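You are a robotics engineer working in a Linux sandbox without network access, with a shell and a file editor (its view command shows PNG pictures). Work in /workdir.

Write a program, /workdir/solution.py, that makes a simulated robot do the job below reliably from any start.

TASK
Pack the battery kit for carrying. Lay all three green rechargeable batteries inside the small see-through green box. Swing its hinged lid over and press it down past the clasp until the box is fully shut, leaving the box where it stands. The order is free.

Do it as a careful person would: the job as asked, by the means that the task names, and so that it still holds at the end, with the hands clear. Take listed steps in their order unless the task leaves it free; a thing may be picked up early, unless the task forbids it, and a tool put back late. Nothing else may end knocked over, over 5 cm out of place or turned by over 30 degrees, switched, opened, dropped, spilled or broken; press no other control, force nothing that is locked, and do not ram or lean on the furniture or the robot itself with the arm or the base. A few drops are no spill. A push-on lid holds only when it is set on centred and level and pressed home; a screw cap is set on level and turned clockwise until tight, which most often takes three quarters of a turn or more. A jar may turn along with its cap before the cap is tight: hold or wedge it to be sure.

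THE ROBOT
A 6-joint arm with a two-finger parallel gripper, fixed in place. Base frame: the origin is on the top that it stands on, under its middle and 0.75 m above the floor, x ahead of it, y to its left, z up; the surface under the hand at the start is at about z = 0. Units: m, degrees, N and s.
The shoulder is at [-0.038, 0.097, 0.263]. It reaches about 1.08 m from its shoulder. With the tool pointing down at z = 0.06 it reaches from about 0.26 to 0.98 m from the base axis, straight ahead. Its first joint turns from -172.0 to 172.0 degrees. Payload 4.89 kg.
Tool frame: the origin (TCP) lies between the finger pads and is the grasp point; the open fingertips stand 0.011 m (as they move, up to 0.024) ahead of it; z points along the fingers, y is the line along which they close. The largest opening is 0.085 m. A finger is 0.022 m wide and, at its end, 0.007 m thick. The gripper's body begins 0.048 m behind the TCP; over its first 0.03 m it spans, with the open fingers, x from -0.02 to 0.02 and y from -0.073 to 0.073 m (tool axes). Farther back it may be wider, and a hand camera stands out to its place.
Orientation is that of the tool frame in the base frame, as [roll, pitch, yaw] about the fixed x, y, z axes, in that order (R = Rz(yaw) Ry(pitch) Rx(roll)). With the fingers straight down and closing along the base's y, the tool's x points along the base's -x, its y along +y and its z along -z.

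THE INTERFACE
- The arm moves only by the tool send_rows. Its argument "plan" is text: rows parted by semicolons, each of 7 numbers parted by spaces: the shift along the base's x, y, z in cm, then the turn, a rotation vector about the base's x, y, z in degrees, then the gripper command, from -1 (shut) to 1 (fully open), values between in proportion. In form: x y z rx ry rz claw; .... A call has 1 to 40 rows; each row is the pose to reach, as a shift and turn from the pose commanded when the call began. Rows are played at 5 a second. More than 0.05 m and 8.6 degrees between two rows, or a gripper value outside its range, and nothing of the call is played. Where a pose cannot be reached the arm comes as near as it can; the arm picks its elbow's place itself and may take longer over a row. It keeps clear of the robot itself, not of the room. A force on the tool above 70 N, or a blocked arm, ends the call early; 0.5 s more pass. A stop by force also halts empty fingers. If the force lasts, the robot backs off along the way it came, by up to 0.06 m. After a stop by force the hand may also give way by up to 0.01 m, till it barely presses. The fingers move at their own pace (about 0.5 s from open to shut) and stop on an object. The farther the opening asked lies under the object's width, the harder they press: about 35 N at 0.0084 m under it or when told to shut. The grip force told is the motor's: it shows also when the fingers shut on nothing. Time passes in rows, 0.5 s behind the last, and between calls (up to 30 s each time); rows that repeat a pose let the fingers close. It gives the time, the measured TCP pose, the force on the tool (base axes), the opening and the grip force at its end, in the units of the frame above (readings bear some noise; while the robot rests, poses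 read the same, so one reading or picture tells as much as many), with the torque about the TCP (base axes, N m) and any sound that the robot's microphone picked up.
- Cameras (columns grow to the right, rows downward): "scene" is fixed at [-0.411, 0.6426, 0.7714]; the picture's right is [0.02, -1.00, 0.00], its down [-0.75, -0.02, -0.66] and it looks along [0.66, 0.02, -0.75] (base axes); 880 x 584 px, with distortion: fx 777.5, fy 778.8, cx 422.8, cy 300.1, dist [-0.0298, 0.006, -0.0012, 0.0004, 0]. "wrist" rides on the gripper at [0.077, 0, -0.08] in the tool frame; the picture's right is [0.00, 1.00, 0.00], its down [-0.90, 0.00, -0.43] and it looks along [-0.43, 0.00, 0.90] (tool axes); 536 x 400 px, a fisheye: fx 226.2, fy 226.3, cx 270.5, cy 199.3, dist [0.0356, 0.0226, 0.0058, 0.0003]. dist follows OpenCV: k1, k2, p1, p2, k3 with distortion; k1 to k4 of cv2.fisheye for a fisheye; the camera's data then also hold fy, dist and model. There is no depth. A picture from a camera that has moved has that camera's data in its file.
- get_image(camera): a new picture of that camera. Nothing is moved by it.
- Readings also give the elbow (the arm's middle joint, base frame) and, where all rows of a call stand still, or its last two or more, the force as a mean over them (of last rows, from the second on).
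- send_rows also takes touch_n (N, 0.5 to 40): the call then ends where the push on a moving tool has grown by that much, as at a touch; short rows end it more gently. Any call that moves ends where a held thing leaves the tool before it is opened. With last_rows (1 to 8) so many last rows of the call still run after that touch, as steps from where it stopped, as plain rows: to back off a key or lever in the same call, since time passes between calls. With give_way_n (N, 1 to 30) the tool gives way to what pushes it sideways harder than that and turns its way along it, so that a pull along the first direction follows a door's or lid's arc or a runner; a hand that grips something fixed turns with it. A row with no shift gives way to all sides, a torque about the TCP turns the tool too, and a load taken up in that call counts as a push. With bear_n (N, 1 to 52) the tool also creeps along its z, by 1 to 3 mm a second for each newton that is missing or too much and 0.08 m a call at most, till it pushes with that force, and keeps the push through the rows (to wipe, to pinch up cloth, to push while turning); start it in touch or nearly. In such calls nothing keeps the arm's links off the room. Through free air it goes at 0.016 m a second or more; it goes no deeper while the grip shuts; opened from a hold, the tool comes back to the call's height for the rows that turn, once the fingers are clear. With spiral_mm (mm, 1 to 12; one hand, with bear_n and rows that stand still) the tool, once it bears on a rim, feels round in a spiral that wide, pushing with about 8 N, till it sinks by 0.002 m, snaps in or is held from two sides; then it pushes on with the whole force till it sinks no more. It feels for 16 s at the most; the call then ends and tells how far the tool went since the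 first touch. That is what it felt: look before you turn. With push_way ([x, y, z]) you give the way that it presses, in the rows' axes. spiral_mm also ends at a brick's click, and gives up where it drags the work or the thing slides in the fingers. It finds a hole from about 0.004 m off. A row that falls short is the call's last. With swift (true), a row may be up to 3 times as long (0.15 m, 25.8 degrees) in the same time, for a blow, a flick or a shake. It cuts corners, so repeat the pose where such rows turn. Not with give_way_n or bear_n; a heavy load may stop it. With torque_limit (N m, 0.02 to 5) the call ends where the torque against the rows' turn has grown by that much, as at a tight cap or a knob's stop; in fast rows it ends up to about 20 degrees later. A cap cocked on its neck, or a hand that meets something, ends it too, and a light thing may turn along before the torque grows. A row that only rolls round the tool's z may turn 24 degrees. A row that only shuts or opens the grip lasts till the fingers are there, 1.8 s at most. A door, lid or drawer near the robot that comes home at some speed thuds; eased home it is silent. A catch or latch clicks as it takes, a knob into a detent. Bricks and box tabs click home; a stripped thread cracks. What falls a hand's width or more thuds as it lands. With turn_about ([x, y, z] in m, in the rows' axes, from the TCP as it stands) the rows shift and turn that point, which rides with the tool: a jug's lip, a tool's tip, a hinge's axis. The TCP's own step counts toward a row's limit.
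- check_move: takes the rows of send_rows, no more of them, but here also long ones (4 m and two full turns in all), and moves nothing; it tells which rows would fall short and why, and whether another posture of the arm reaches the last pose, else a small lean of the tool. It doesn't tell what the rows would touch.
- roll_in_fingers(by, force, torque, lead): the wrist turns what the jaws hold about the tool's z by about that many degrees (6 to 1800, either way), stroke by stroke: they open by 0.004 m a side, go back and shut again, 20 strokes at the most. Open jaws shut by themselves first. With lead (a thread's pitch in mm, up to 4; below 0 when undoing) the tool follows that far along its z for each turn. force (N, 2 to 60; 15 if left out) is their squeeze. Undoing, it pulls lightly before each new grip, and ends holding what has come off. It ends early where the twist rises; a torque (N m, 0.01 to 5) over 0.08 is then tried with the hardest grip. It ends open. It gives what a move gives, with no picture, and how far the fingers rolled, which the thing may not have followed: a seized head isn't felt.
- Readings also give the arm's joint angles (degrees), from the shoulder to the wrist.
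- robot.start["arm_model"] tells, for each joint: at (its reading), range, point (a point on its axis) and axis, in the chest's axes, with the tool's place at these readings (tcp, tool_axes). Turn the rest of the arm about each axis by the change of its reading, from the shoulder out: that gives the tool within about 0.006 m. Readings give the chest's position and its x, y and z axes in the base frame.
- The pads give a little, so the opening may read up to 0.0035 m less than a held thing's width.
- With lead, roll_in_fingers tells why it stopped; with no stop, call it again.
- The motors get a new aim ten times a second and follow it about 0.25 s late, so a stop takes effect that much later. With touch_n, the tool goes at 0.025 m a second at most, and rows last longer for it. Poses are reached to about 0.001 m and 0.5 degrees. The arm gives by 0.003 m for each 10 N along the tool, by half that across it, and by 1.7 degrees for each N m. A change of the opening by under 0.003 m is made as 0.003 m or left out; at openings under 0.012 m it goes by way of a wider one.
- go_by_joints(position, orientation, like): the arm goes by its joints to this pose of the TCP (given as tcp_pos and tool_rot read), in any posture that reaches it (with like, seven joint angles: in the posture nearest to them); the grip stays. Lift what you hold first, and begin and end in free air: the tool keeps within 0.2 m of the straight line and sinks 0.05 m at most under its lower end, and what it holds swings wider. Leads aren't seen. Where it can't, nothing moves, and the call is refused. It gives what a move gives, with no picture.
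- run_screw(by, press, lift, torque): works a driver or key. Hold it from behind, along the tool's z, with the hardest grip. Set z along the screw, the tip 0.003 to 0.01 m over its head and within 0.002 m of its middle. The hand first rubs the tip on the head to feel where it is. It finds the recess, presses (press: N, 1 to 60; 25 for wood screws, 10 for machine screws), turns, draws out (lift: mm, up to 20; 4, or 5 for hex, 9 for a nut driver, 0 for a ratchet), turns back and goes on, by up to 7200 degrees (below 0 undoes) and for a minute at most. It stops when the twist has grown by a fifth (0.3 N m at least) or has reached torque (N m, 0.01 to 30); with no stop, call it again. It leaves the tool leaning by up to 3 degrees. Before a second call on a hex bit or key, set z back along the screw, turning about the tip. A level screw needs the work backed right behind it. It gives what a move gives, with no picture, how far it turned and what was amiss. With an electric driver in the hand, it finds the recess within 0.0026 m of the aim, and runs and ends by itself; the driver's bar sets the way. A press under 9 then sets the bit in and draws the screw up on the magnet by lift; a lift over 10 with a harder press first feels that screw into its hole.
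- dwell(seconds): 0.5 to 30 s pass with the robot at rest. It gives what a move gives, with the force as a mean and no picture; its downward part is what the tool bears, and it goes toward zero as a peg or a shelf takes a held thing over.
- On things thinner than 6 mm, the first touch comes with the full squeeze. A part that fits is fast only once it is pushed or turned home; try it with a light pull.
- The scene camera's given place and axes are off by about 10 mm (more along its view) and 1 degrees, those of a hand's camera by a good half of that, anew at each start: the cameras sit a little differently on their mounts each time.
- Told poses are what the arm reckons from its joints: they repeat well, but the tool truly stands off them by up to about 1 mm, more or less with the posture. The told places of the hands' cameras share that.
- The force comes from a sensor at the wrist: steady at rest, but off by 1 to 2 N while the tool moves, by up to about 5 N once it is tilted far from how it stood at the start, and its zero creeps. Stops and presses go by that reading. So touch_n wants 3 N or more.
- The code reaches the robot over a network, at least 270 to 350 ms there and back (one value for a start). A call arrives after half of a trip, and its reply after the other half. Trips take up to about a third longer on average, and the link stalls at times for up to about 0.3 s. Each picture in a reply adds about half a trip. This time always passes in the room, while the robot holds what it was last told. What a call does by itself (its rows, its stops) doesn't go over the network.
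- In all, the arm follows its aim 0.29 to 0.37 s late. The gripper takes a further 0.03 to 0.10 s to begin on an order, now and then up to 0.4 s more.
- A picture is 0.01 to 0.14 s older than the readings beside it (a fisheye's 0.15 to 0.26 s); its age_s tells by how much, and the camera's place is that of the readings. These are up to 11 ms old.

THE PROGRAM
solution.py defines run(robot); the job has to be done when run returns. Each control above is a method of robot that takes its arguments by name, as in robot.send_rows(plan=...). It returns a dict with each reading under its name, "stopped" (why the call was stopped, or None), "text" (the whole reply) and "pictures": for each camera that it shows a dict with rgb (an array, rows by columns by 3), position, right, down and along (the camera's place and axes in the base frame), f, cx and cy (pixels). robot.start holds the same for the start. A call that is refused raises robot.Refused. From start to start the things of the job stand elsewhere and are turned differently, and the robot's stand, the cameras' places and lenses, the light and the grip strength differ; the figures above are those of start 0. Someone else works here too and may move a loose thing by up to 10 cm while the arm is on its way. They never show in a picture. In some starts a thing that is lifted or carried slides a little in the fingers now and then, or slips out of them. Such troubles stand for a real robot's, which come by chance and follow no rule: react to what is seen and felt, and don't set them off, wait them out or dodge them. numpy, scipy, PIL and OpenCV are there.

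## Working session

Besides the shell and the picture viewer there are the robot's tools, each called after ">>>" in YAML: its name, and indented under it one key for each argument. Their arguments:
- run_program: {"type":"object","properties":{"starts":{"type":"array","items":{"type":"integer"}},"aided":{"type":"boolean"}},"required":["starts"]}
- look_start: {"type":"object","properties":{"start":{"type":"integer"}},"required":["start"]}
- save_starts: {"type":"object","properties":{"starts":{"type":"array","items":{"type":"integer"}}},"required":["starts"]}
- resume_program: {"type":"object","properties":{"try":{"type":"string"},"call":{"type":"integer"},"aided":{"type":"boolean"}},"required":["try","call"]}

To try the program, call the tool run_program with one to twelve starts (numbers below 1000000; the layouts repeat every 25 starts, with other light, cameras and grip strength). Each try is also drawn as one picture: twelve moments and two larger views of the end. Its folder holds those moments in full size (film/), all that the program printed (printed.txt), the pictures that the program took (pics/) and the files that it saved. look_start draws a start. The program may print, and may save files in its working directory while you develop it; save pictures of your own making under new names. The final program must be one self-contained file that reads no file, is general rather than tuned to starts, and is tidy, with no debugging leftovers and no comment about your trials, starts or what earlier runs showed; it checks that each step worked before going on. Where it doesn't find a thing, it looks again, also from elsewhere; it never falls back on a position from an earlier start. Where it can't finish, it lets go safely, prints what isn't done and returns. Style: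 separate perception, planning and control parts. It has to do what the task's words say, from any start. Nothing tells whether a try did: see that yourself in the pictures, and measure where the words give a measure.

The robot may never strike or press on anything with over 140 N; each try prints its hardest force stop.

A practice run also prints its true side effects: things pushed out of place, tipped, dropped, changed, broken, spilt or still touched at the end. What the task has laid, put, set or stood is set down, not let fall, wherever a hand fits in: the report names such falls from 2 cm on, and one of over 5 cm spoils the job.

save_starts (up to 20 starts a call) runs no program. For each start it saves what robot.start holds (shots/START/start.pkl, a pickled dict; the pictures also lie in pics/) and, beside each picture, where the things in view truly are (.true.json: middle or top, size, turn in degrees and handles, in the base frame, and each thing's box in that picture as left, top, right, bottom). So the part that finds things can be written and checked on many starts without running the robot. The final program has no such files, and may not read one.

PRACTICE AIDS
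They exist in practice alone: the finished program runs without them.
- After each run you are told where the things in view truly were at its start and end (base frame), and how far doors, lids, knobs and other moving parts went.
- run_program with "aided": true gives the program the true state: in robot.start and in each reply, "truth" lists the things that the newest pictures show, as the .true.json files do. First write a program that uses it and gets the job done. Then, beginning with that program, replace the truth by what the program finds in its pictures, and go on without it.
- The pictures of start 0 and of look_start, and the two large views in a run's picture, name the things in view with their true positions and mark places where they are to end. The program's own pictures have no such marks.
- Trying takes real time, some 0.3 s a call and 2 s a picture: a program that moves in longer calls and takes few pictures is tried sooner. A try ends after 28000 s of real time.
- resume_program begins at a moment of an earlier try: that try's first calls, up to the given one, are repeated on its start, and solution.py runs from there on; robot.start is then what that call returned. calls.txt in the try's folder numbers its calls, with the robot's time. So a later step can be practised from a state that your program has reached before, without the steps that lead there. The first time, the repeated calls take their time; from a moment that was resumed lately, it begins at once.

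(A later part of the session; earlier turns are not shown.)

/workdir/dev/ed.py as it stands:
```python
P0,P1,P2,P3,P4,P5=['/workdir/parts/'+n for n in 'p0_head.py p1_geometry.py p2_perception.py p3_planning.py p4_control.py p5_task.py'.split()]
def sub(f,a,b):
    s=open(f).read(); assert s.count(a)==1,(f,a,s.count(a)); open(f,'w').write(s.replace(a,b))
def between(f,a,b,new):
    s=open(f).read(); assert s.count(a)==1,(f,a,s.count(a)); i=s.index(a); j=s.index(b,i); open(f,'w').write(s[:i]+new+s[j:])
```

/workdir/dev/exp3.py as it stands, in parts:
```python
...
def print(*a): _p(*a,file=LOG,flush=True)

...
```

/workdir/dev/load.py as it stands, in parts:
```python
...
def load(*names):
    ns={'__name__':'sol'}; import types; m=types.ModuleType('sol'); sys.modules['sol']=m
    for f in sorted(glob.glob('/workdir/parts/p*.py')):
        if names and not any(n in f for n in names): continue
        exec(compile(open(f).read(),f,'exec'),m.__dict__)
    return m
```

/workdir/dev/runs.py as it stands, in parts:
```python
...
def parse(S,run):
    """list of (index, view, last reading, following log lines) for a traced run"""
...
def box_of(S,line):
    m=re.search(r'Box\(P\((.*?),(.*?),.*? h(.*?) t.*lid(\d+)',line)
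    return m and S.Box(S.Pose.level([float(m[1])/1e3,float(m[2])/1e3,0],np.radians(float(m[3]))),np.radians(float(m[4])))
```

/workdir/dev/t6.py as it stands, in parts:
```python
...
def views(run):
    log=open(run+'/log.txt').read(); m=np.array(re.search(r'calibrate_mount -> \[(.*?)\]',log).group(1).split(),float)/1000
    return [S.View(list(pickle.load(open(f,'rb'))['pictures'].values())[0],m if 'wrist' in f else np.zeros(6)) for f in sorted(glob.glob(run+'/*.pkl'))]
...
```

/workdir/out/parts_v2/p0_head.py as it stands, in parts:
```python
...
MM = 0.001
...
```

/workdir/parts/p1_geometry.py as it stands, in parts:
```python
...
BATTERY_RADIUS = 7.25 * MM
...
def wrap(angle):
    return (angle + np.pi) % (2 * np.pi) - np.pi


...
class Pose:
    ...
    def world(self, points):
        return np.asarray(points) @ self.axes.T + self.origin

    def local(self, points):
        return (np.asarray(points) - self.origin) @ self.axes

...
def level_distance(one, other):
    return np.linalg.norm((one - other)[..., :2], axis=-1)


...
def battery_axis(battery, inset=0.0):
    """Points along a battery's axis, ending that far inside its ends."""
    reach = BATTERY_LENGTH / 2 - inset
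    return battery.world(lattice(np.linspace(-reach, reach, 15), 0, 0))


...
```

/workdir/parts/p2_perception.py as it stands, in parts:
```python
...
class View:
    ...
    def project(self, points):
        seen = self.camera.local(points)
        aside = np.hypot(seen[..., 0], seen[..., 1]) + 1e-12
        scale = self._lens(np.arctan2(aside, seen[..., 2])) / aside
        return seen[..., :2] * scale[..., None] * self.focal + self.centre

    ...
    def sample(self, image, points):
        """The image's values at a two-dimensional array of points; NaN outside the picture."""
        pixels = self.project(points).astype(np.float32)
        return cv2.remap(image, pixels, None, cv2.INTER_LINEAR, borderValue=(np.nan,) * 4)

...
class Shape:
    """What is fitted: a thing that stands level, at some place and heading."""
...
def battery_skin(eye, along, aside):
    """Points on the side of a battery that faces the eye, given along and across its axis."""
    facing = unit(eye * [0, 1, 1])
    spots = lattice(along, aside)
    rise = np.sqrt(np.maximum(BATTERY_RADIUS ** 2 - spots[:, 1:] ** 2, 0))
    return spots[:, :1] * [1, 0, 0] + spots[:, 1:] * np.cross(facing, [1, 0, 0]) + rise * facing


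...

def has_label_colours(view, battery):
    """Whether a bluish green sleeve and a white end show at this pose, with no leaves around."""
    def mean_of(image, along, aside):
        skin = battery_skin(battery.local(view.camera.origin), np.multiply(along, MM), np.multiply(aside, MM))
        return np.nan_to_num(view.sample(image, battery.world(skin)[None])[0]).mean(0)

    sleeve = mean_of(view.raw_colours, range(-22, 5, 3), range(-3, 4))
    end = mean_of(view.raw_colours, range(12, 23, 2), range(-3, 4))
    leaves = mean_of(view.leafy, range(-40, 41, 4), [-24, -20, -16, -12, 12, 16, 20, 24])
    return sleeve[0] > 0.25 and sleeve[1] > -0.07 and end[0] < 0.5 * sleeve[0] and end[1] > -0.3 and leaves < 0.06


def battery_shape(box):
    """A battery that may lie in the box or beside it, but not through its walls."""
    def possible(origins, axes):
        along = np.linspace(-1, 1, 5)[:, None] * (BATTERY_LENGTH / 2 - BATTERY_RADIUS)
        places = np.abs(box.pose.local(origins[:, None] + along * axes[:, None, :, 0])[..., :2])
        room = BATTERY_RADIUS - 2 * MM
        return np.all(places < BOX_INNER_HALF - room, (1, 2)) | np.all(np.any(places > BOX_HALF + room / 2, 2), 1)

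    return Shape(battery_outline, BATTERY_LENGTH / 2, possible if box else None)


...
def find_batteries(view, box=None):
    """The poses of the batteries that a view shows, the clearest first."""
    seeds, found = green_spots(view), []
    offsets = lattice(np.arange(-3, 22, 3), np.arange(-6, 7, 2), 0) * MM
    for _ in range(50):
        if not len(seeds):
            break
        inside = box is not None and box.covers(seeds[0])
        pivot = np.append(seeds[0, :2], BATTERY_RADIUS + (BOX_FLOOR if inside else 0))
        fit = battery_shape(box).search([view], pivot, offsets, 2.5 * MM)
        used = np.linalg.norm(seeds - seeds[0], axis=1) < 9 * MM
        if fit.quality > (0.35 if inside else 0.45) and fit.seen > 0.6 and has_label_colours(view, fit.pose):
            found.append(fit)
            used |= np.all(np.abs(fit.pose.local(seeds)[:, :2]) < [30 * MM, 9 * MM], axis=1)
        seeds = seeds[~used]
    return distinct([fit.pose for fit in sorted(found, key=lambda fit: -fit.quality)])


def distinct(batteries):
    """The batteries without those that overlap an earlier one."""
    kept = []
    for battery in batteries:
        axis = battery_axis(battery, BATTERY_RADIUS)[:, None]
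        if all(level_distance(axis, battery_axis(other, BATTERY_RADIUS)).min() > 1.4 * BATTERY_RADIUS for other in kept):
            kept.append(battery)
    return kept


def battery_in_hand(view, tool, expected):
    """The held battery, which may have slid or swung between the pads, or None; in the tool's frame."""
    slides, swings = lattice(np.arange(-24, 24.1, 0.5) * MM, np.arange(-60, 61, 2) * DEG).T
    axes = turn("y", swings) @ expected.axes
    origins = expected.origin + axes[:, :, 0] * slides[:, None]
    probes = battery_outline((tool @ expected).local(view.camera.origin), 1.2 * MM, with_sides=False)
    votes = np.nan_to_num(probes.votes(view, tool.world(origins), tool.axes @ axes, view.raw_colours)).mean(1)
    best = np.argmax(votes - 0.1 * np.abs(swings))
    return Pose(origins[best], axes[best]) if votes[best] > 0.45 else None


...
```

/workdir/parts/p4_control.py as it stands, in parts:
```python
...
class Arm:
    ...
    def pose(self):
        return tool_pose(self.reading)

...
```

```bash
cd /workdir && cat parts/p4_control.py parts/p5_task.py
```

```text
# ======================================================================================
# Control
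# ======================================================================================

class Setback(Exception):
    """A step did not work; the job can go on from a fresh look."""


def rows_text(start, poses, opening):
    """The rows that lead through the poses, as shifts and turns from the start."""
    rows, swing = [], np.zeros(3)
    for pose in poses:
        short_way = Rotation.from_matrix(pose.axes @ start.axes.T).as_rotvec(degrees=True)
        ways = np.array([short_way, short_way - 360 * unit(short_way + 1e-9)])
        swing = ways[np.argmin(np.linalg.norm(ways - swing, axis=1))]
        rows.append([*(pose.origin - start.origin) * 100, *swing, 2 * opening / FULL_OPENING - 1])
    return "; ".join(" ".join(f"{number:.3f}" for number in row) for row in rows)


class Arm:
    """Moves of the tool and the fingers, each checked against the readings."""

    ROWS_PER_CALL = 20  # keeps a call's turn under half a circle

    def __init__(self, robot):
        self.robot = robot
        self.reading = robot.start
        self.kinematics = Kinematics(robot.start)
        self.opening = FULL_OPENING
        self.holding = False

    @property
    def pose(self):
        return tool_pose(self.reading)

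    @property
    def width(self):
        return self.reading["gripper_width"]

    def distance_to(self, pose):
        return np.linalg.norm(self.pose.origin - pose.origin)

    def _play(self, poses, **guards):
        """Play the poses as rows and come to rest at the last; tell whether they ran to their end."""
        poses = poses + poses[-1:]
        for first in range(0, len(poses), self.ROWS_PER_CALL):
            plan = rows_text(self.pose, poses[first:first + self.ROWS_PER_CALL], self.opening)
            self.reading = self.robot.send_rows(plan=plan, **guards)
            if self.holding and self.width < BATTERY_RADIUS:
                self.holding = False
                raise Setback("the battery slipped out of the fingers")
            if self.reading["stopped"]:
                return False
        if self.distance_to(poses[-1]) > 6 * MM:
            raise Setback("a move fell short")
        return True

    def _way_to(self, goal):
        """The swing to a pose, turning the wrist the way that its joint's range allows."""
        joints = self.kinematics.joints_for(goal)
        if joints is None:
            raise Setback("a pose is out of reach")
        now = np.radians(self.reading["joint angles"])
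        spin = (joints[0] - now[0]) - (joints[-1] - now[-1])
        return swinging_path(self.pose, goal, spin, self.kinematics)

    def reaches(self, first, *others):
        """Whether the arm can travel to the first pose and go on to the others without meeting the robot."""
        if not self.kinematics.reaches(first, *others):
            return False
        plan = rows_text(self.pose, self._way_to(first)[3::4] + [first, *others], self.opening)
        return "would fall short" not in self.robot.check_move(plan=plan)

    def follow(self, poses):
        if not self._play(poses):
            raise Setback(f"a move was stopped ({self.reading['stopped']})")

    def move(self, goal, step=0.03):
        self.follow(straight_path(self.pose, goal, step))

    def feel_to(self, goal, force, step=5 * MM):
        """Go slowly towards the goal until the tool touches something; tell whether it did."""
        return not self._play(straight_path(self.pose, goal, step), touch_n=force)

    def rise(self, height=TRAVEL_HEIGHT):
        if self.pose.origin[2] < height - 5 * MM:
            self.follow(rising_path(self.pose, height, self.kinematics))

    def travel(self, goal):
        """Go to a pose in free air, over everything on the table."""
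        self.rise(min(goal.origin[2], TRAVEL_HEIGHT - 0.01))
        self.follow(self._way_to(goal))

    def set_opening(self, opening):
        self.holding = False
        if opening != self.opening:
            self.opening = opening
            self._play([self.pose])

    def grip(self, width):
        """Shut the fingers; tell whether they hold something of this width."""
        self.set_opening(0)
        self.holding = abs(self.width - width) < 4 * MM
        return self.holding

    def release(self, opening):
        """Open the fingers, and a little more if they still seem to touch what they held."""
        gripped = self.width
        self.set_opening(opening)
        if self.width < gripped + 2 * MM:
            self.set_opening(opening + 3 * MM)

    def settle(self):
        """Let the fingers and anything that fell come to rest."""
        self.reading = self.robot.dwell(seconds=1.5)
        self.holding = self.holding and self.width > BATTERY_RADIUS


class Cameras:
    """Pictures as views, with the hand camera's mount corrected."""

    def __init__(self, robot):
        self.robot = robot
        self.mount = np.zeros(6)
        self.overview = View(robot.start["pictures"]["scene"])  # the scene camera's newest view
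        self.recent = []  # the hand camera's newest views

    def scene(self):
        self.overview = View(self.robot.get_image(camera="scene")["pictures"]["scene"])
        return self.overview

    def wrist(self):
        view = View(self.robot.get_image(camera="wrist")["pictures"]["wrist"], self.mount)
        self.recent = self.recent[-5:] + [view]
        return view

    def calibrate(self, views, middle):
        """Find the mount from views of the table round a point; tell whether that worked."""
        mount = calibrate_mount(views, middle)
        if mount is not None:
            self.mount = mount
        for view in views:
            view.remount(self.mount)
        return mount is not None


# ======================================================================================
# Task
# ======================================================================================

class CannotFinish(Exception):
    """Nothing is left to try."""


class Packer:
    """Looks into the box, takes the step that is due, and looks again until the box is packed."""

    MOST_STEPS = 40
    SAME_PLACE = 0.045  # rough places this near to each other are taken for one

    def __init__(self, robot):
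        self.robot = robot
        self.arm = Arm(robot)
        self.cameras = Cameras(robot)
        self.prepared = False
        self.box = None
        self.box_heading = None  # of the tool while it works at the box
        self.inside = []  # the batteries in the box
        self.leads = []  # places where a loose battery may lie
        self.blocked = []  # tool poses that did not get through to a battery
        self.held = None  # the battery in the fingers, in the tool's frame
        self.lid_shut = False

    def pack(self):
        for _ in range(self.MOST_STEPS):
            try:
                if self.step():
                    return
            except (Setback, self.robot.Refused) as setback:
                print(f"Trying again: {setback}.")
                self.recover()
        raise CannotFinish("too many steps failed")

    def step(self):
        """Take the next step; tell whether the job is done."""
        if not self.prepared:
            self.prepare()
        self.inspect_box()
        if self.held:
            self.lay_in_box()
        elif self.lid_shut:
            return True
        elif len(self.inside) >= BATTERY_COUNT:
            self.shut_lid()
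        elif plan_berth(self.box, self.inside) is None:
            self.make_room()
        else:
            self.fetch_battery()
        return False

    def recover(self):
        self.arm.settle()
        if self.held and not self.arm.holding:
            self.held = None
            self.leads.insert(0, self.arm.pose.origin * [1, 1, 0])
        try:
            self.arm.rise()
        except (Setback, self.robot.Refused) as setback:
            print(f"Backing out: {setback}.")

    # ---- Finding things ----

    def views_from(self, poses):
        """The hand camera's views from those of the poses that are in reach."""
        for pose in poses:
            if self.arm.reaches(pose):
                self.arm.travel(pose)
                yield self.cameras.wrist()

    def search_views(self):
        """Views of both cameras, with the arm in ever more places over the table."""
        scene = self.cameras.scene()
        yield scene
        middle = self.box.pose.origin if self.box else scene.on_plane(scene.centre)
        tour = (survey_pose(point) for point in table_tour(middle)
                if is_open_table([self.cameras.overview, *self.cameras.recent], point))
        for view in self.views_from(itertools.chain([self.arm.kinematics.home], tour)):
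            yield view
            yield self.cameras.scene()

    def locate_box(self, first_view):
        """Find the box anew, in this view or else in others."""
        lid_angles, nearby = {LID_OPEN}, []
        if self.box:
            lid_angles.add(self.box.lid_angle)
            nearby = calibration_poses(self.box.pose.origin)[:2]
        for view in itertools.chain([first_view], self.views_from(nearby), self.search_views()):
            box = find_box([view], lid_angles)
            if box:
                self.box = box.facing_like(self.box) if self.box else box
                return
        raise CannotFinish("the green box was not found")

    def prepare(self):
        """Find the box and the batteries roughly, and calibrate the hand camera over the box."""
        self.leads = [battery.origin for battery in find_batteries(self.cameras.overview)]
        self.locate_box(self.cameras.overview)
        views = []
        for distance in (0.0, 0.06, 0.12, 0.18):
            middle = eased(self.box.pose.origin, distance)
            views += self.views_from(calibration_poses(middle))
            if len(views) >= 4 and self.cameras.calibrate(views, middle):
                self.box = find_box(views) or self.box
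                break
        else:
            print("The hand camera could not be calibrated; going on with its given place.")
        self.prepared = True

    def look_into_box(self, aside):
        """Look at the box from above, following it if it has been moved; give the view."""
        for _ in range(4):
            for heading in (self.box.pose.heading, self.box.pose.heading + np.pi):
                vantage = box_view_pose(self.box, heading, aside)
                if self.arm.reaches(vantage, Pose.downward(self.box.pose.origin + BOX_RIM * UP, heading)):
                    break
            else:
                raise CannotFinish("the box is out of reach")
            self.arm.travel(vantage)
            view = self.cameras.wrist()
            box = track_box(view, self.box)
            if box:
                self.box_heading = heading + box.pose.heading - self.box.pose.heading
                self.box = box
                return view
            self.locate_box(view)
        raise Setback("the box could not be made out from above")

    def inspect_box(self):
        """Update the box and what lies in and around it; look from the sides if a battery seems missing."""
        expected, seen = len(self.inside), []
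        for aside in (0.0, 0.045, -0.045):
            view = self.look_into_box(aside)
            self.lid_shut = self.lid_shut and self.box.lid_angle < 30 * DEG
            if self.box.lid_angle < 80 * DEG:
                if expected < BATTERY_COUNT:
                    raise Setback("the lid is in the way")
                return
            seen = distinct(seen + find_batteries(view, self.box))
            self.inside = [battery for battery in seen if self.box.holds(battery)]
            if len(self.inside) >= expected:
                break
        self.note_leads(seen)

    def note_leads(self, batteries, except_near=()):
        for battery in batteries:
            known = [*self.leads, *except_near]
            is_new = all(level_distance(battery.origin, place) > self.SAME_PLACE for place in known)
            if is_new and not self.box.holds(battery):
                self.leads.append(battery.origin)

    def survey(self, lead):
        """The loose batteries that show around a lead, the nearest first."""
        for view in itertools.islice(self.views_from(survey_poses(lead)), 2):
            loose = [battery for battery in find_batteries(view, self.box) if not self.box.holds(battery)]
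            if loose:
                return sorted(loose, key=lambda battery: level_distance(battery.origin, lead))
        return []

    def find_loose_batteries(self):
        """Follow the leads, and search for more, until a close view shows loose batteries."""
        search, followed = self.search_views(), []
        while True:
            while not self.leads:
                view = next(search, None)
                if view is None:
                    raise CannotFinish("a battery was not found")
                self.note_leads(find_batteries(view, self.box), followed)
            followed.append(self.leads.pop(0))
            loose = self.survey(followed[-1])
            if loose:
                return loose

    # ---- Handling batteries ----

    def fetch_battery(self):
        """Pick up a loose battery; of several that lie together, the one that is easiest to take."""
        loose = self.find_loose_batteries()
        together = [battery for battery in loose if level_distance(battery.origin, loose[0].origin) < 0.1]
        grasps = [self.grasp_for(battery, loose) for battery in together]
        easiest = together[np.argmin([grasp.cost if grasp else np.inf for grasp in grasps])]
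        self.leads = [lead for lead in self.leads
                      if all(level_distance(lead, battery.origin) > self.SAME_PLACE for battery in loose)]
        self.leads += [battery.origin for battery in loose if battery is not easiest]
        try:
            self.pick_up(easiest, loose)
        except Setback:
            if not self.held:
                self.leads.append(easiest.origin)
            raise

    def grasp_for(self, battery, batteries):
        balls = obstacle_balls(self.box, [other for other in batteries if other is not battery])
        return plan_grasp(battery, balls, self.cameras.recent, self.blocked, self.arm.reaches)

    def pick_up(self, battery, batteries):
        """Hover over a battery until a new picture confirms the plan, then take it."""
        for looks in range(4):
            grasp = self.grasp_for(battery, batteries)
            if grasp is None:
                self.blocked.clear()
                raise Setback("a battery offers no way to take it")
            if looks and self.arm.distance_to(grasp.hover) < 0.03:
                return self.take(battery, grasp)
            self.arm.travel(grasp.hover)
            seen = find_batteries(self.cameras.wrist(), self.box)
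            distances = [level_distance(other.origin, battery.origin) for other in seen]
            if min(distances, default=np.inf) > 0.02:
                raise Setback("a battery is no longer where it lay")
            batteries = distinct(seen + [other for other in batteries if other is not battery])
            battery = seen[np.argmin(distances)]
        raise Setback("a battery would not lie still")

    def take(self, battery, grasp):
        self.arm.set_opening(grasp.opening)
        self.arm.travel(grasp.hover)
        self.blocked.append(grasp.tool)
        self.arm.move(grasp.tool.backed_to(0.09))
        self.arm.feel_to(grasp.tool, 6)
        if self.arm.distance_to(grasp.tool) > 2.5 * MM:
            raise Setback("the hand met something on its way to a battery")
        self.blocked.pop()
        if not self.arm.grip(grasp.width):
            self.arm.release(max(grasp.opening, self.arm.width + 6 * MM))
            raise Setback("the fingers did not close on the battery")
        self.held = self.arm.pose.relative(battery)
        self.inside = [other for other in self.inside if level_distance(other.origin, battery.origin) > BATTERY_RADIUS]
        self.arm.rise()
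        if grasp.width == BATTERY_LENGTH or abs(swing_in_hand(self.held)) > MOST_PITCH_IN_BOX:
            self.set_aside()

    def lower(self, pose):
        """Lower the held battery along the fingers until it touches, at about this pose."""
        touched = self.arm.feel_to(pose.backed_to(pose.origin[2] - 6 * MM), 4, 3 * MM)
        if not touched or self.arm.pose.origin[2] > pose.origin[2] + 6.5 * MM:
            raise Setback("the battery did not come down where it should")

    def let_go(self, opening):
        self.held = None
        self.arm.release(opening)
        self.arm.rise()

    def set_aside(self):
        """Lay the held battery on bare table, to take it afresh."""
        self.arm.rise()
        pose = plan_resting_pose(self.arm.pose, self.held, self.box, self.leads, self.cameras.recent, self.arm.reaches)
        if pose is None:
            raise Setback("there is no place to lay a battery down")
        self.arm.travel(pose.backed_to(TRAVEL_HEIGHT))
        self.arm.move(pose.backed_to(0.07))
        if not self.arm.feel_to(pose.backed_to(pose.origin[2] - 0.01), 4, 3 * MM):
            raise Setback("the battery did not touch the table")
        self.leads.insert(0, pose.world(self.held.origin))
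        self.let_go(self.arm.width + 6 * MM)

    def berth_poses(self, view):
        """The tool poses to enter the box and to lay the battery, as it is now held; None if it won't go in."""
        held = battery_in_hand(view, self.arm.pose, self.held)
        berth = plan_berth(self.box, self.inside)
        if held is None or berth is None:
            return None
        entry, rest = (carrying_pose(self.box.pose.world([0, place, BOX_FLOOR + BATTERY_RADIUS]), self.box_heading, held)
                       for place in berth)
        tipped = abs(swing_in_hand(held)) > MOST_PITCH_IN_BOX + 4 * DEG
        if tipped or clearance(entry, RELEASE_OPENING, obstacle_balls(self.box)) < 2 * MM:
            self.held = held
            return None
        return entry, rest

    def confirm_box(self):
        """A new view, provided that it shows the box still in its place."""
        view = self.cameras.wrist()
        if box_has_moved(view, self.box):
            raise Setback("the box has been moved")
        return view

    def lay_in_box(self):
        """Bring the battery over its berth, checking the box and the grip on the way, and set it down."""
        poses = self.berth_poses(self.cameras.recent[-1])
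        for height in (TRAVEL_HEIGHT - 0.02, 0.065):
            if poses:
                self.arm.move(poses[0].backed_to(height))
                poses = self.berth_poses(self.confirm_box())
        if not poses:
            return self.set_aside()
        entry, rest = poses
        self.arm.move(entry.backed_to(0.06))
        self.lower(entry)
        if level_distance(entry.origin, rest.origin) > MM:
            skimming = self.arm.pose.origin[2] + 2.5 * MM
            self.arm.move(entry.backed_to(skimming))
            self.arm.move(rest.backed_to(skimming), 2 * MM)
            self.lower(rest)
        self.inside.append(self.arm.pose @ self.held)
        self.let_go(RELEASE_OPENING)

    def make_room(self):
        """Take out a battery that lies askew, or else push the batteries to the end walls."""
        for battery in self.inside:
            if not lies_across(self.box, battery) and self.grasp_for(battery, self.inside):
                return self.pick_up(battery, self.inside)
        height = BOX_FLOOR + fingertip(0) + 3 * MM
        way_in, *stops = (Pose.downward(self.box.pose.world([0, place, height]), self.box_heading)
                          for place in plan_sweep(self.box, self.inside))
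        self.arm.set_opening(0)
        self.arm.move(way_in.at_height(self.arm.pose.origin[2]))
        self.arm.move(way_in.at_height(0.06))
        self.arm.feel_to(way_in, 5)
        if self.arm.distance_to(way_in) > 4 * MM:
            raise Setback("the fingers found no gap between the batteries")
        for stop in stops:
            self.arm.move(stop, 2 * MM)
        self.arm.rise()

    # ---- The lid ----

    def shut_lid(self):
        """Swing the lid over with the shut fingers and press it until it lies at its shut height."""
        path = lid_path(self.box, self.box_heading)
        self.arm.set_opening(0)
        self.arm.move(path[0].at_height(self.arm.pose.origin[2]))
        self.arm.move(path[0], 0.015)
        self.confirm_box()
        self.arm.follow(path)
        self.box = replace(self.box, lid_angle=0.0)
        shut = path[-1].at_height(BOX_RIM + LID_DEPTH + fingertip(0))
        for force in (15, 25, 35):
            if not self.arm.feel_to(shut.moved(-0.012 * UP), force, 2 * MM):
                raise Setback("the fingers missed the lid")
            self.lid_shut = abs(self.arm.pose.origin[2] - shut.origin[2]) < 2.2 * MM
            self.arm.move(path[-1], 5 * MM)
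            if self.lid_shut:
                return
        raise Setback("the lid did not go all the way down")

    # ---- Stopping short ----

    def stop_safely(self):
        """Lay down what is held and take the hand clear."""
        for _ in range(3):
            try:
                if self.held:
                    self.set_aside()
                return self.arm.rise()
            except (Setback, self.robot.Refused) as setback:
                print(f"Stopping: {setback}.")
                self.recover()


def run(robot):
    packer = Packer(robot)
    try:
        packer.pack()
    except CannotFinish as reason:
        packer.stop_safely()
        print(f"Not done: {reason}. {len(packer.inside)} of {BATTERY_COUNT} batteries lie in the box, "
              f"and its lid is {'shut' if packer.lid_shut else 'not shut'}.")
    else:
        print("Done: the three batteries lie in the box, and its lid is shut.")
```

```bash
cd /workdir && cat dev/trace.py dev/fault.py dev/mkfault.py dev/ed.py dev/t9.py dev/vd.py dev/runs.py; ls; ls dev
```

```text
# ---------------- dev only ----------------
import pickle as _pk, time as _time
_LOG = open("log.txt", "w")
def _log(*a): print(*a, file=_LOG, flush=True)
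def _f(x):
    if isinstance(x, Pose): return f"P({x.origin[0]*1e3:.1f},{x.origin[1]*1e3:.1f},{x.origin[2]*1e3:.1f} h{np.degrees(x.heading):.0f} t{np.degrees(np.arccos(min(1,abs(x.axes[2,2])))):.0f})"
    if isinstance(x, Box): return f"Box({_f(x.pose)} lid{np.degrees(x.lid_angle):.0f})"
    if isinstance(x, Grasp): return f"Grasp({_f(x.tool)} o{x.opening*1e3:.0f} c{x.cost:.2f})"
    if isinstance(x, (list, tuple)): return "[" + " ".join(map(_f, x)) + "]"
    if isinstance(x, (float, np.ndarray)): return str(np.round(np.multiply(x, 1e3), 1))
    return str(x)
def _wrapf(name):
    fn = globals()[name]
    def w(*a, **k):
        t = _time.process_time(); r = fn(*a, **k); _log(f"   {name} -> {_f(r)} ({_time.process_time()-t:.1f}s)"); return r
    globals()[name] = w
for _n in "find_box track_box box_has_moved is_open_table find_batteries battery_in_hand plan_grasp plan_berth plan_sweep plan_resting_pose calibrate_mount".split(): _wrapf(_n)
def _wrapm(name):
    fn = getattr(Packer, name)
    def w(self, *a, **k):
        _log(f"{name} t={self.arm.reading['t']}" + (" inside " + _f([self.box.pose.relative(b) for b in self.inside]) if name in ("lay_in_box", "shut_lid", "fetch_battery", "make_room") else ""))
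        try: return fn(self, *a, **k)
        except Setback as e: _log(f"!! {name}: {e}"); raise
    setattr(Packer, name, w)
for _n in "inspect_box fetch_battery pick_up take set_aside lay_in_box make_room shut_lid recover survey locate_box".split(): _wrapm(_n)
class _Tap:
    def __init__(s, robot): s.r = robot; s.start = robot.start; s.Refused = robot.Refused; s.n = 0; s.calls = 0; s.last = robot.start
    def send_rows(s, **k):
        r = s.last = s.r.send_rows(**k); s.calls += 1
        extra = [l for l in r["text"].splitlines() if l.startswith(("heard", "out of"))]
        if r["stopped"] or extra or "touch_n" in k: _log(f"      #{s.calls} rows t={r['t']} {_f(tool_pose(r))} F{r['contact_force']} w{r['gripper_width']} {(r['stopped'] or '')[:110]} {extra}")
        return r
    def check_move(s, **k):
        r = s.r.check_move(**k); s.calls += 1
        if "would fall short" in r: _log(f"      #{s.calls} check {r['text'][:130]}")
        return r
    def dwell(s, **k): s.calls += 1; s.last = s.r.dwell(**k); return s.last
    def get_image(s, **k):
        r = s.r.get_image(**k); s.calls += 1
        _pk.dump(dict(r, last={a: b for a, b in s.last.items() if a not in ("pictures", "truth")}), open(f"{s.n:02d}_{k['camera']}.pkl", "wb"))
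        _log(f"   #{s.calls} pic {s.n} {k['camera']} {_f(tool_pose(s.last))} w{s.last['gripper_width']}"); s.n += 1
        return r
_run = run
def run(robot): _run(_Tap(robot))


_KEYS={0: [0.28, 0.678], 1: [0.467, -0.614], 2: [0.623, -0.454], 3: [0.533, -0.054], 4: [0.808, 0.095], 5: [0.376, -0.51], 6: [0.924, -0.048], 7: [0.648, -0.431], 8: [0.799, 0.066], 9: [0.747, -0.583], 10: [0.712, -0.579], 11: [0.556, 0.146], 12: [0.487, -0.494], 13: [0.903, 0.244], 14: [0.846, -0.185], 15: [0.983, 0.059], 16: [0.492, -0.601], 17: [0.076, -0.787], 18: [0.642, -0.282], 19: [0.723, -0.499], 20: [0.779, -0.502], 21: [0.786, -0.013], 22: [0.621, -0.695], 23: [0.049, 0.366], 24: [0.745, -0.373]}
_PLAN={0: 'drophigh:1', 4: 'drophigh:3', 8: 'drophigh:2', 11: 'askew:85,boxlid:6', 14: 'askew:50,boxlay:2'}
_run2 = run
def run(robot):
    bats = [t["centre"][:2] for t in robot.start["truth"] if t["name"] == "rechargeable battery"]
    lay = min(_KEYS, key=lambda k: min(np.hypot(*np.subtract(_KEYS[k], b)) for b in bats))
    G = globals(); rng = np.random.default_rng(int(abs(robot.start["pictures"]["scene"]["f"]) * 1000))
    def hook(cls, name, nth, before=None, after=None):
        fn = getattr(cls, name); c = [0]
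        def w(self, *a, **k):
            c[0] += 1; hit = c[0] == nth
            if hit and before: _log("   FAULT", name); a = before(self, *a) or a
            r = fn(self, *a, **k)
            if hit and after: _log("   FAULT after", name); after(self)
            return r
        setattr(cls, name, w)
    def drop(p, *a): p.arm.robot.send_rows(plan="0 0 0 0 0 0 -0.3; 0 0 0 0 0 0 -0.3")
    def shift_box(d):
        def f(p, *a):
            ang = rng.uniform(0, 6.28); new = Pose.level(p.box.pose.origin + d * turn("z", ang)[:, 0], p.box.pose.heading + rng.uniform(-.3, .3))
            p.inside = [new @ p.box.pose.relative(b) for b in p.inside]; p.box_heading += new.heading - p.box.pose.heading; p.box = replace(p.box, pose=new)
            _log("   belief", _f(new))
        return f
    def shift_bat(d):
        def f(p, b, g): s = d * b.axes[:, 1]; return b.moved(s), replace(g, tool=g.tool.moved(s))
        return f
    for fault in _PLAN.get(lay, "").split(","):
        name, _, n = fault.partition(":"); n = int(n or 1); print("fault", lay, fault)
        if name == "droplift": hook(Packer, "take", n, after=drop)
        if name == "dropview": hook(Packer, "lay_in_box", n, before=drop)
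        if name == "dropbox": hook(Packer, "berth_poses", 3 * n, after=drop)
        if name == "drophigh":
            def f(p):
                p.arm.move(Pose.downward(p.box.pose.world([rng.uniform(-.01, .02), rng.uniform(-.04, .04), .14]), p.box_heading + rng.uniform(-.5, .5))); drop(p)
            hook(Packer, "lay_in_box", n, before=f)
        if name == "boxlay": hook(Packer, "lay_in_box", n, before=shift_box(0.05))
        if name == "boxlid": hook(Packer, "shut_lid", 1, before=shift_box(0.01 * n))
        if name == "boxfetch": hook(Packer, "take", n, after=shift_box(0.1))
        if name == "bat": hook(Packer, "take", 1, before=shift_bat(n * MM))
        if name == "giveup":
            def f(p): raise CannotFinish("test")
            hook(Packer, "lay_in_box", n, before=f)
        if name == "berth":
            pb = G["plan_berth"]; G["plan_berth"] = lambda box, inside: pb(box, inside) if len(inside) != 1 or _ST else (-15 * MM, -15 * MM)
            _ST = []; hook(Packer, "let_go", 2, after=lambda p: _ST.append(1))
        if name == "askew":
            def f(p, rest, n=n): p.arm.move(p.arm.pose.moved(p.box.pose.axes[:, 1] * -0.016).turned("z", n * DEG).at_height(0.05)); return (p.arm.pose.at_height(rest.origin[2]),)
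            hook(Packer, "lower", 1, before=f)
        if name == "noscene":
            fb, fx = G["find_batteries"], G["find_box"]
            G["find_batteries"] = lambda v, *a: fb(v, *a) if v.on_hand else []
            G["find_box"] = lambda v, *a: fx(v, *a) if v[0].on_hand else None
        if name == "reverse":
            bv = G["box_view_pose"]; G["box_view_pose"] = lambda box, h, a=0: bv(box, h, a) if np.cos(h - box.pose.heading) < 0 else Pose.downward([2, 0, 0.2], 0)
        if name == "nopress":
            ft = Arm.feel_to; _C = []
            def feel(s, goal, force, step=5 * MM):
                if force == 15 and not _C: _C.append(1); return False
                return ft(s, goal, force, step)
            Arm.feel_to = feel
    _run2(robot)
import json,sys
keys={}
for s in range(25):
    T=json.load(open(f'/workdir/shots/{s}/pics/000_scene.true.json'))['things']
    keys[s]=[t['centre'][:2] for t in T if t['name']=='rechargeable battery'][0]
plan={int(a.split('=')[0]):a.split('=')[1] for a in sys.argv[1:]}
open('/workdir/dev/fault.py','w').write(f"\n\n_KEYS={keys}\n_PLAN={plan}\n"+open('/workdir/dev/fault_body.py').read())
P0,P1,P2,P3,P4,P5=['/workdir/parts/'+n for n in 'p0_head.py p1_geometry.py p2_perception.py p3_planning.py p4_control.py p5_task.py'.split()]
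def sub(f,a,b):
    s=open(f).read(); assert s.count(a)==1,(f,a,s.count(a)); open(f,'w').write(s.replace(a,b))
def between(f,a,b,new):
    s=open(f).read(); assert s.count(a)==1,(f,a,s.count(a)); i=s.index(a); j=s.index(b,i); open(f,'w').write(s[:i]+new+s[j:])
# all candidates of find_batteries with loose colour limits, labelled against the truth
from load import *; from runs import *
from multiprocessing import Pool
S=load()
def bats(line): return [np.array(m[:3],float)/1e3 for m in re.findall(r'P\((.*?),(.*?),(.*?) h(.*?) t',line)]
def cands(v,box):
    C=[]; orig=S.has_label_colours
    def spy(view,b):
        def mean_of(im,al,asd):
            sk=S.battery_skin(b.local(view.camera.origin),np.multiply(al,1e-3),np.multiply(asd,1e-3)); return np.nan_to_num(view.sample(im,b.world(sk)[None])[0]).mean(0)
        f=S.battery_shape(box).best_of([view],b,np.zeros((1,3)),0); ok=orig(view,b)
        C.append((b,[f.quality,*mean_of(view.raw_colours,range(-22,5,3),range(-3,4)),*mean_of(view.raw_colours,range(12,23,2),range(-3,4)),mean_of(view.leafy,range(-40,41,4),[-24,-20,-16,-12,12,16,20,24]),ok])); return ok
    S.has_label_colours=spy; t=time.process_time(); F=S.find_batteries(v,box); S.has_label_colours=orig
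    return C,F,time.process_time()-t
def truth(s): return [np.array(t['centre']) for t in json.load(open(f'shots/{s%25}/pics/000_scene.true.json'))['things'] if t['name']=='rechargeable battery']
def job(run):
    R=[];miss=[];T=[]
    if isinstance(run,int):
        v=S.View(pickle.load(open(f'shots/{run}/start.pkl','rb'))['pictures']['scene']); K=truth(run); C,F,t=cands(v,None)
        near=lambda b:min(S.level_distance(b.origin,k) for k in K)<.05
        return [('scene',near(b),f'{run}',f) for b,f in C if near(b) and any(b is x for x in F) or not near(b)],[f'{run}:scene{sum(map(near,F))}']*int(sum(map(near,F))!=3),[t]
    box=None; P=parse(S,run); K=truth(int(run.split('start')[1]))+[b for *_,L in P for l in L[:2] if 'find_batt' in l for b in bats(l)]
    for n,v,last,L in P:
        if not v.on_hand or not L: continue
        if 'track_box' in L[0] and box_of(S,L[0]): box=box_of(S,L[0]); L=L[1:]
        if not L or 'find_batt' not in L[0]: continue
        C,F,t=cands(v,box); T.append(t); old=bats(L[0])
        for b,f in C:
            true=min(S.level_distance(b.origin,k) for k in (old if box.covers(b.origin) else K)+[np.zeros(3)])<.008
            if not true or any(b is x for x in F) or all(S.level_distance(b.origin,x.origin)>.01 for x in F): R.append(('in' if box.covers(b.origin) else 'out',true,f'{run[5:]}:{n}',f[:-1]+[any(b is x for x in F)]))
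        miss+=[f'{run[5:]}:{n}' for k in old if all(S.level_distance(b.origin,k)>.008 for b in F)]
    return R,miss,T
if __name__=='__main__':
    jobs=list(range(40))+sorted(sum([glob.glob('runs/'+a) for a in sys.argv[1:]],[]))
    res=Pool(4).map(job,jobs); R=sum([r[0] for r in res],[]); np.set_printoptions(precision=2,suppress=True,linewidth=150)
    print('quality sleeveG sleeveC endG endC leaves kept; missed',sum([r[1] for r in res],[]),'time',np.percentile(sum([r[2] for r in res],[]),[50,100]))
    for kind in ('scene','out','in'):
        A=np.array([r[3] for r in R if r[0]==kind and r[1]],float); print(kind,'true',len(A),'kept',A[:,-1].sum(),'\n',np.percentile(A,[0,2,100],axis=0))
        Fa=[r for r in R if r[0]==kind and not r[1]]; print(' false',len(Fa),'kept',sum(r[3][-1] for r in Fa))
        for r in sorted(Fa,key=lambda r:-r[3][0]-r[3][-1]+3*r[3][5])[:6]: print('  ',r[2],np.array(r[3],float))
# usage: vd.py run:n ... : crops with the present detections drawn
from load import *; from runs import *
import cv2
S=load(); ims=[]
for a in sys.argv[1:]:
    run,k=a.split(':'); box=None
    for n,v,last,L in parse(S,'runs/'+run):
        if L and 'track_box' in L[0] and box_of(S,L[0]): box=box_of(S,L[0])
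        if n==int(k): break
    im=cv2.resize(np.clip(255*(v.rgb[:,:,::-1]/255.)**.8,0,255).astype(np.uint8),None,fx=1,fy=1)
    F=S.find_batteries(v,box)
    for b in F:
        p=v.project(b.world([[-.028,-.009,0],[.028,-.009,0],[.028,.009,0],[-.028,.009,0]])); cv2.polylines(im,[p.astype(np.int32)],True,(0,0,255))
    cv2.putText(im,a,(5,15),0,.5,(0,255,255)); ims.append(cv2.resize(im,(536,400))[:290])
    print(a,[(b.origin*1e3).round().tolist()[:2] for b in F],[l.strip()[:130] for l in L[:2] if 'find_batt' in l])
while len(ims)%3: ims.append(ims[0]*0)
cv2.imwrite('out/a.png',np.vstack([np.hstack(ims[i:i+3]) for i in range(0,len(ims),3)]))
import re,glob,pickle,numpy as np
def parse(S,run):
    """list of (index, view, last reading, following log lines) for a traced run"""
    L=open(run+'/log.txt').read().splitlines(); mount=np.zeros(6); out=[]
    for l in L:
        m=re.search(r'calibrate_mount -> \[(.*?)\]',l)
        if m: mount=np.array(m.group(1).split(),float)/1e3
    for i,l in enumerate(L):
        m=re.search(r'pic (\d+) (\w+)',l)
        if m:
            d=pickle.load(open(f'{run}/{int(m.group(1)):02d}_{m.group(2)}.pkl','rb'))
            out.append((int(m.group(1)),S.View(d['pictures'][m.group(2)],mount if m.group(2)=='wrist' else np.zeros(6)),d['last'],L[i+1:i+4]))
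    return out
def box_of(S,line):
    m=re.search(r'Box\(P\((.*?),(.*?),.*? h(.*?) t.*lid(\d+)',line)
    return m and S.Box(S.Pose.level([float(m[1])/1e3,float(m[2])/1e3,0],np.radians(float(m[3]))),np.radians(float(m[4])))
build.sh
dev
out
parts
pics
runs
shots
solution.py
start0
cal.py
cal2.py
camvar.py
chk.py
colstat.py
ed.py
exp1.py
exp3.py
explib.py
fault.py
fault_body.py
featv.py
geo.py
lay.py
load.py
mkfault.py
mont.py
near.py
probe.py
prof.py
runs.py
sheet.py
t2.py
t3.py
t4.py
t5.py
t6.py
t7.py
t8.py
t9.py
t_plan.py
t_scene.py
t_travel.py
t_wrist.py
trace.py
v.py
vd.py
```

```bash
cd /workdir && ls runs | tr '\n' ' ' && cat dev/load.py && cat > dev/t10.py <<'E'
from load import *; from runs import *
import cv2
S=load(); run,k=sys.argv[1].split(':'); box=None
for n,v,last,L in parse(S,'runs/'+run):
    if L and 'track_box' in L[0] and box_of(S,L[0]): box=box_of(S,L[0])
    if n==int(k): break
print(L)
orig=S.Shape.search
def spy(self,views,pivot,offsets,step):
    f=orig(self,views,pivot,offsets,step)
    print((box.pose.local(pivot)*1e3).round(), (box.pose.local(f.pose.origin)*1e3).round(), round(np.degrees(S.wrap(f.pose.heading-box.pose.heading))), round(f.quality,2), round(f.seen,2), S.has_label_colours(views[0],f.pose)); return f
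S.Shape.search=spy
F=S.find_batteries(v,box)
c=v.project(box.pose.origin).astype(int)
g,co=cv2.split(cv2.GaussianBlur(v.raw_colours,(0,0),1.5)); con=cv2.morphologyEx(g,cv2.MORPH_TOPHAT,np.ones((25,25)))
cr=lambda im: cv2.resize(im[max(c[1]-70,0):c[1]+70,c[0]-80:c[0]+80],None,fx=3,fy=3,interpolation=cv2.INTER_CUBIC)
gg=lambda a: np.dstack([np.clip(a*255,0,255).astype(np.uint8)]*3)
cv2.imwrite('out/a.png',np.hstack([cr(v.rgb[:,:,::-1].copy()),cr(gg(g)),cr(gg(con*2))]))
E
python dev/t10.py 016_start4:27
```

```text
003_start0 004_start0 005_start0 006_start1 006_start3 006_start5 006_start7 007_start10 007_start11 007_start13 007_start14 007_start16 007_start2 007_start20 007_start21 007_start22 007_start23 007_start6 007_start9 008_start100 008_start104 008_start108 009_start111 009_start114 009_start115 009_start127 009_start133 010_start1013 010_start1116 010_start1217 010_start1302 010_start201 010_start303 010_start405 010_start506 010_start607 010_start709 010_start810 010_start912 011_start17 012_start17 013_start17 014_start17 015_start17 015_start18 015_start19 015_start20 015_start21 015_start22 015_start23 015_start24 016_start0 016_start11 016_start14 016_start4 016_start8 import pickle,glob,json,numpy as np,sys,time
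def load(*names):
    ns={'__name__':'sol'}; import types; m=types.ModuleType('sol'); sys.modules['sol']=m
    for f in sorted(glob.glob('/workdir/parts/p*.py')):
        if names and not any(n in f for n in names): continue
        exec(compile(open(f).read(),f,'exec'),m.__dict__)
    return m
['   track_box -> Box(P(719.3,151.5,0.0 h92 t0) lid115) (0.2s)', '   find_batteries -> [P(716.2,177.9,7.2 h-179 t0) P(694.1,150.1,9.3 h94 t0) P(682.5,149.7,9.3 h91 t0)] (0.4s)', 'shut_lid t=262.9 inside [P(26.4,2.3,7.2 h90 t0) P(-0.7,25.1,9.2 h2 t0) P(-0.8,36.8,9.2 h-0 t0)]']
[ 30. -19.   9.] [27.  2.  9.] 90 0.6 1.0 True
[-7. 30.  9.] [-1. 25.  9.] 2 0.56 1.0 True
[-22.  36.   9.] [-0. 36.  9.] -3 0.54 1.0 True
[-97.   1.   7.] [-96. -16.   7.] -91 0.36 1.0 False
[36.  2.  7.] [47. 17.  7.] 65 0.14 1.0 False
[-97.  18.   7.] [-95.  24.   7.] 88 0.32 1.0 False
[-97. -18.   7.] [-96. -16.   7.] -91 0.36 1.0 False
[-96.  27.   7.] [-95.  24.   7.] 87 0.32 1.0 False
[32. 34.  9.] [15. 14.  9.] -128 0.1 1.0 False
[-96.  -8.   7.] [-96. -16.   7.] -91 0.37 1.0 False
[ 3. 46.  9.] [-0. 36.  9.] -3 0.54 1.0 True
[-93.   9.   7.] [-96.  -8.   7.] -90 0.35 1.0 False
[33. 44.  7.] [43. 65.  7.] 77 0.09 1.0 False
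```

View /workdir/out/a.png

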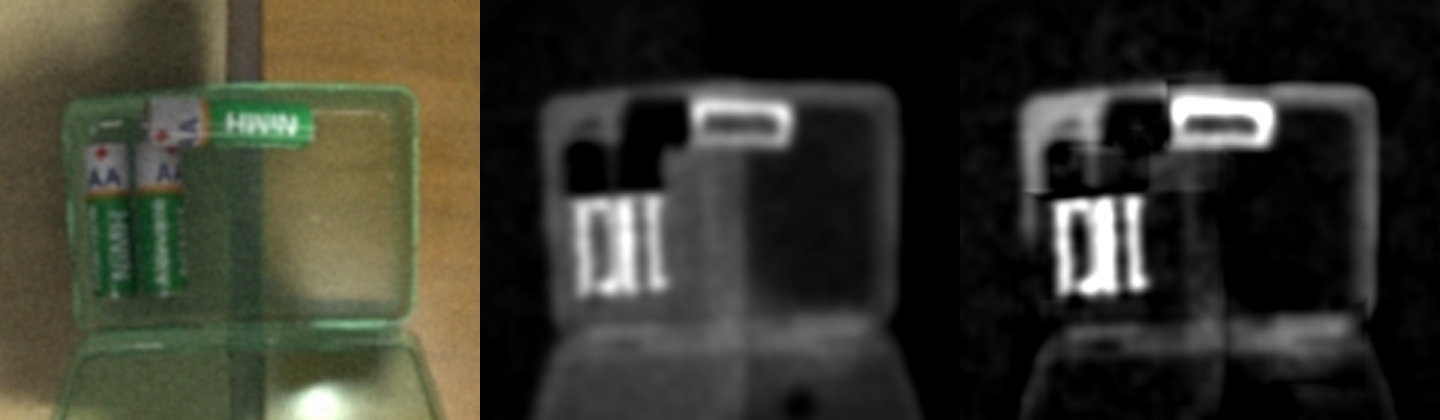

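```bash
cd /workdir && tail -22 runs/016_start4/log.txt | cut -c1-220; cat runs/016_start4/printed.txt; ls runs/016_start4 | grep -v pkl; for s in 0 8; do echo == $s; grep -n -A14 FAULT runs/016_start$s/log.txt | cut -c1-200; done
```

```text
!! lay_in_box: the battery slipped out of the fingers
recover t=240.9
inspect_box t=243.2
   #146 pic 26 wrist P(722.2,63.2,150.5 h91 t0) w0.0
   track_box -> Box(P(720.8,150.4,0.0 h90 t0) lid115) (0.2s)
   find_batteries -> [P(681.3,149.7,9.3 h93 t0) P(715.1,165.9,9.3 h-177 t0)] (0.2s)
   plan_berth -> None (0.0s)
make_room t=245.5 inside [P(-0.4,39.5,9.2 h2 t0) P(15.5,5.6,9.2 h92 t0)]
   plan_grasp -> None (0.8s)
   plan_sweep -> [-28.0 3.5] (0.0s)
      #149 rows t=253.7 P(749.1,150.5,28.1 h90 t0) F[0.2, 0.4, 1.2] w0.0  []
inspect_box t=260.8
   #154 pic 27 wrist P(721.4,62.9,149.8 h90 t0) w0.0
   track_box -> Box(P(719.3,151.5,0.0 h92 t0) lid115) (0.2s)
   find_batteries -> [P(716.2,177.9,7.2 h-179 t0) P(694.1,150.1,9.3 h94 t0) P(682.5,149.7,9.3 h91 t0)] (0.4s)
shut_lid t=262.9 inside [P(26.4,2.3,7.2 h90 t0) P(-0.7,25.1,9.2 h2 t0) P(-0.8,36.8,9.2 h-0 t0)]
   #157 pic 28 wrist P(722.3,54.8,99.4 h92 t0) w0.0
   box_has_moved -> False (0.0s)
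      #161 rows t=282.9 P(719.5,167.2,54.0 h92 t0) F[-0.1, -0.1, 1.7] w0.0 stopped in row 13: the force on the tool changed by as much as was asked; the commanded pose now lies on the r []
inspect_box t=284.8
   #166 pic 29 wrist P(722.2,64.1,149.5 h92 t0) w0.0
   track_box -> Box(P(719.2,152.3,0.0 h92 t0) lid0) (0.3s)
fault 4 drophigh:3
Trying again: the battery slipped out of the fingers.
Done: the three batteries lie in the box, and its lid is shut.
calls.txt
film
film.png
log.txt
pics
printed.txt
solution.py
== 0
31:   FAULT lay_in_box
32-      #35 rows t=59.5 P(128.0,751.4,140.3 h-26 t0) F[-0.6, 0.4, 0.3] w0.0295  ['heard: thud']
33-lay_in_box t=57.8 inside []
34-   battery_in_hand -> None (0.0s)
35-   plan_berth -> [18.0 18.0] (0.0s)
36-set_aside t=57.8
37-!! set_aside: the battery slipped out of the fingers
38-!! lay_in_box: the battery slipped out of the fingers
39-recover t=61.3
40-inspect_box t=63.7
41-   #40 pic 8 wrist P(27.0,750.2,149.6 h-0 t0) w0.0
42-   track_box -> Box(P(103.2,754.4,0.0 h2 t0) lid115) (0.2s)
43-   find_batteries -> [P(-19.0,899.7,7.2 h23 t0) P(118.0,766.2,9.3 h74 t0)] (0.2s)
44-   plan_berth -> None (0.0s)
45-make_room t=66.1 inside [P(15.1,11.4,9.2 h72 t0)]
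== 8
101:   FAULT lay_in_box
102-lay_in_box t=153.6 inside [P(-0.8,17.7,9.2 h-0 t0)]
103-   battery_in_hand -> None (0.0s)
104-   plan_berth -> [-15.5 11.0] (0.0s)
105-set_aside t=153.6
106-!! set_aside: the battery slipped out of the fingers
107-!! lay_in_box: the battery slipped out of the fingers
108-recover t=156.9
109-inspect_box t=159.2
110-   #102 pic 20 wrist P(600.4,15.4,150.5 h89 t0) w0.0
111-   track_box -> Box(P(601.4,100.8,0.0 h89 t0) lid115) (0.3s)
112-   find_batteries -> [P(463.8,132.7,7.2 h126 t0) P(623.7,95.8,9.3 h-114 t0) P(564.5,101.3,9.3 h89 t0)] (0.2s)
113-   plan_berth -> [10.5 10.5] (0.0s)
114-fetch_battery t=161.4 inside [P(-4.5,-22.5,9.2 h157 t0) P(-0.3,36.8,9.2 h1 t0)]
115-survey t=161.4
```

```bash
cd /workdir && cp -r parts out/parts_v4 && cd dev && python - <<'E'
from ed import *
between(P2,'def has_label_colours','def battery_shape','''def mean_on_battery(view, image, battery, along, aside):
    """The image's mean at places on and beside a battery, given in millimetres."""
    skin = battery_skin(battery.local(view.camera.origin), np.multiply(along, MM), np.multiply(aside, MM))
    return np.nan_to_num(view.sample(image, battery.world(skin)[None])[0]).mean(0)


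def has_label_colours(view, battery):
    """Whether a bluish green sleeve and a white end show at this pose."""
    sleeve = mean_on_battery(view, view.raw_colours, battery, range(-22, 5, 3), range(-3, 4))
    end = mean_on_battery(view, view.raw_colours, battery, range(12, 23, 2), range(-3, 4))
    return sleeve[0] > 0.25 and sleeve[1] > -0.13 and end[0] < 0.5 * sleeve[0] and end[1] > -0.3


def is_among_leaves(view, battery):
    beside = [-24, -20, -16, -12, 12, 16, 20, 24]
    return mean_on_battery(view, view.leafy, battery, range(-40, 41, 4), beside) > 0.05


''')
sub(P2,'''        if fit.quality > (0.35 if inside else 0.45) and fit.seen > 0.6 and has_label_colours(view, fit.pose):
''','''        likely = fit.quality > 0.35 if inside else fit.quality > 0.45 and not is_among_leaves(view, fit.pose)
        if likely and fit.seen > 0.6 and has_label_colours(view, fit.pose):
''')
between(P2,'def distinct','def battery_in_hand','''def overlap(one, other):
    axes = [battery_axis(battery, BATTERY_RADIUS) for battery in (one, other)]
    return level_distance(axes[0][:, None], axes[1]).min() < 1.15 * BATTERY_RADIUS


def distinct(batteries):
    """The batteries without those that overlap an earlier one."""
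    kept = []
    for battery in batteries:
        if not any(overlap(battery, other) for other in kept):
            kept.append(battery)
    return kept


''')
E
cd .. && sed -i 's/S.has_label_colours=spy;/S.has_label_colours=spy; al=S.is_among_leaves;/' dev/t9.py && OMP_NUM_THREADS=1 timeout 570 python dev/t9.py '009_*' '010_*' '015_*' '016_*'
```

```text
quality sleeveG sleeveC endG endC leaves kept; missed ['009_start133:7', '009_start133:12', '015_start17:10'] time [0.25 1.82]
scene true 120 kept 120.0 
 [[ 0.6   0.33 -0.01 -0.1  -0.16  0.    1.  ]
 [ 0.69  0.37 -0.   -0.1  -0.15  0.    1.  ]
 [ 0.88  0.87  0.29  0.01  0.06  0.01  1.  ]]
 false 18 kept 1
   23 [ 0.49  0.36 -0.06  0.14 -0.25  0.05  1.  ]
   3 [ 0.51  0.5  -0.07  0.42 -0.15  0.    0.  ]
   3 [ 0.51  0.5  -0.07  0.42 -0.15  0.    0.  ]
   3 [ 0.51  0.5  -0.08  0.42 -0.15  0.    0.  ]
   3 [ 0.51  0.5  -0.08  0.42 -0.15  0.    0.  ]
   15 [ 0.64  0.69 -0.29 -0.07 -0.59  0.05  0.  ]
out true 399 kept 399.0 
 [[ 0.45  0.3  -0.08 -0.11 -0.2   0.    1.  ]
 [ 0.55  0.33 -0.04 -0.1  -0.15  0.    1.  ]
 [ 0.93  0.9   0.35  0.25  0.09  0.05  1.  ]]
 false 16 kept 0
   010_start607:16 [ 0.59  0.45 -0.11  0.45 -0.15  0.    0.  ]
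   010_start1302:6 [ 0.56  0.66 -0.24 -0.01 -1.13  0.    0.  ]
   009_start127:6 [ 0.57  0.72 -0.15  0.02 -0.91  0.02  0.  ]
   009_start127:6 [ 0.57  0.73 -0.15  0.02 -0.9   0.02  0.  ]
   009_start127:6 [ 0.57  0.72 -0.14  0.02 -0.9   0.02  0.  ]
   015_start20:17 [ 0.51  0.51 -0.01  0.41 -0.11  0.    0.  ]
in true 399 kept 399.0 
 [[ 0.48  0.32 -0.05 -0.1  -0.18  0.    1.  ]
 [ 0.52  0.36  0.02 -0.1  -0.13  0.    1.  ]
 [ 0.79  0.88  0.32  0.12  0.11  0.06  1.  ]]
 false 33 kept 5
   010_start810:11 [ 0.58  0.36 -0.04 -0.07 -0.1   0.    1.  ]
   010_start810:15 [ 0.62  0.59  0.04 -0.04 -0.1   0.07  1.  ]
   009_start114:10 [ 0.4   0.59 -0.02  0.08 -0.08  0.    1.  ]
   009_start133:14 [ 0.58  0.6   0.08 -0.04 -0.05  0.06  1.  ]
   016_start4:21 [ 0.37  0.46 -0.06 -0.02 -0.05  0.    1.  ]
   016_start4:26 [ 0.54  0.6   0.13  0.02 -0.04  0.    0.  ]
```

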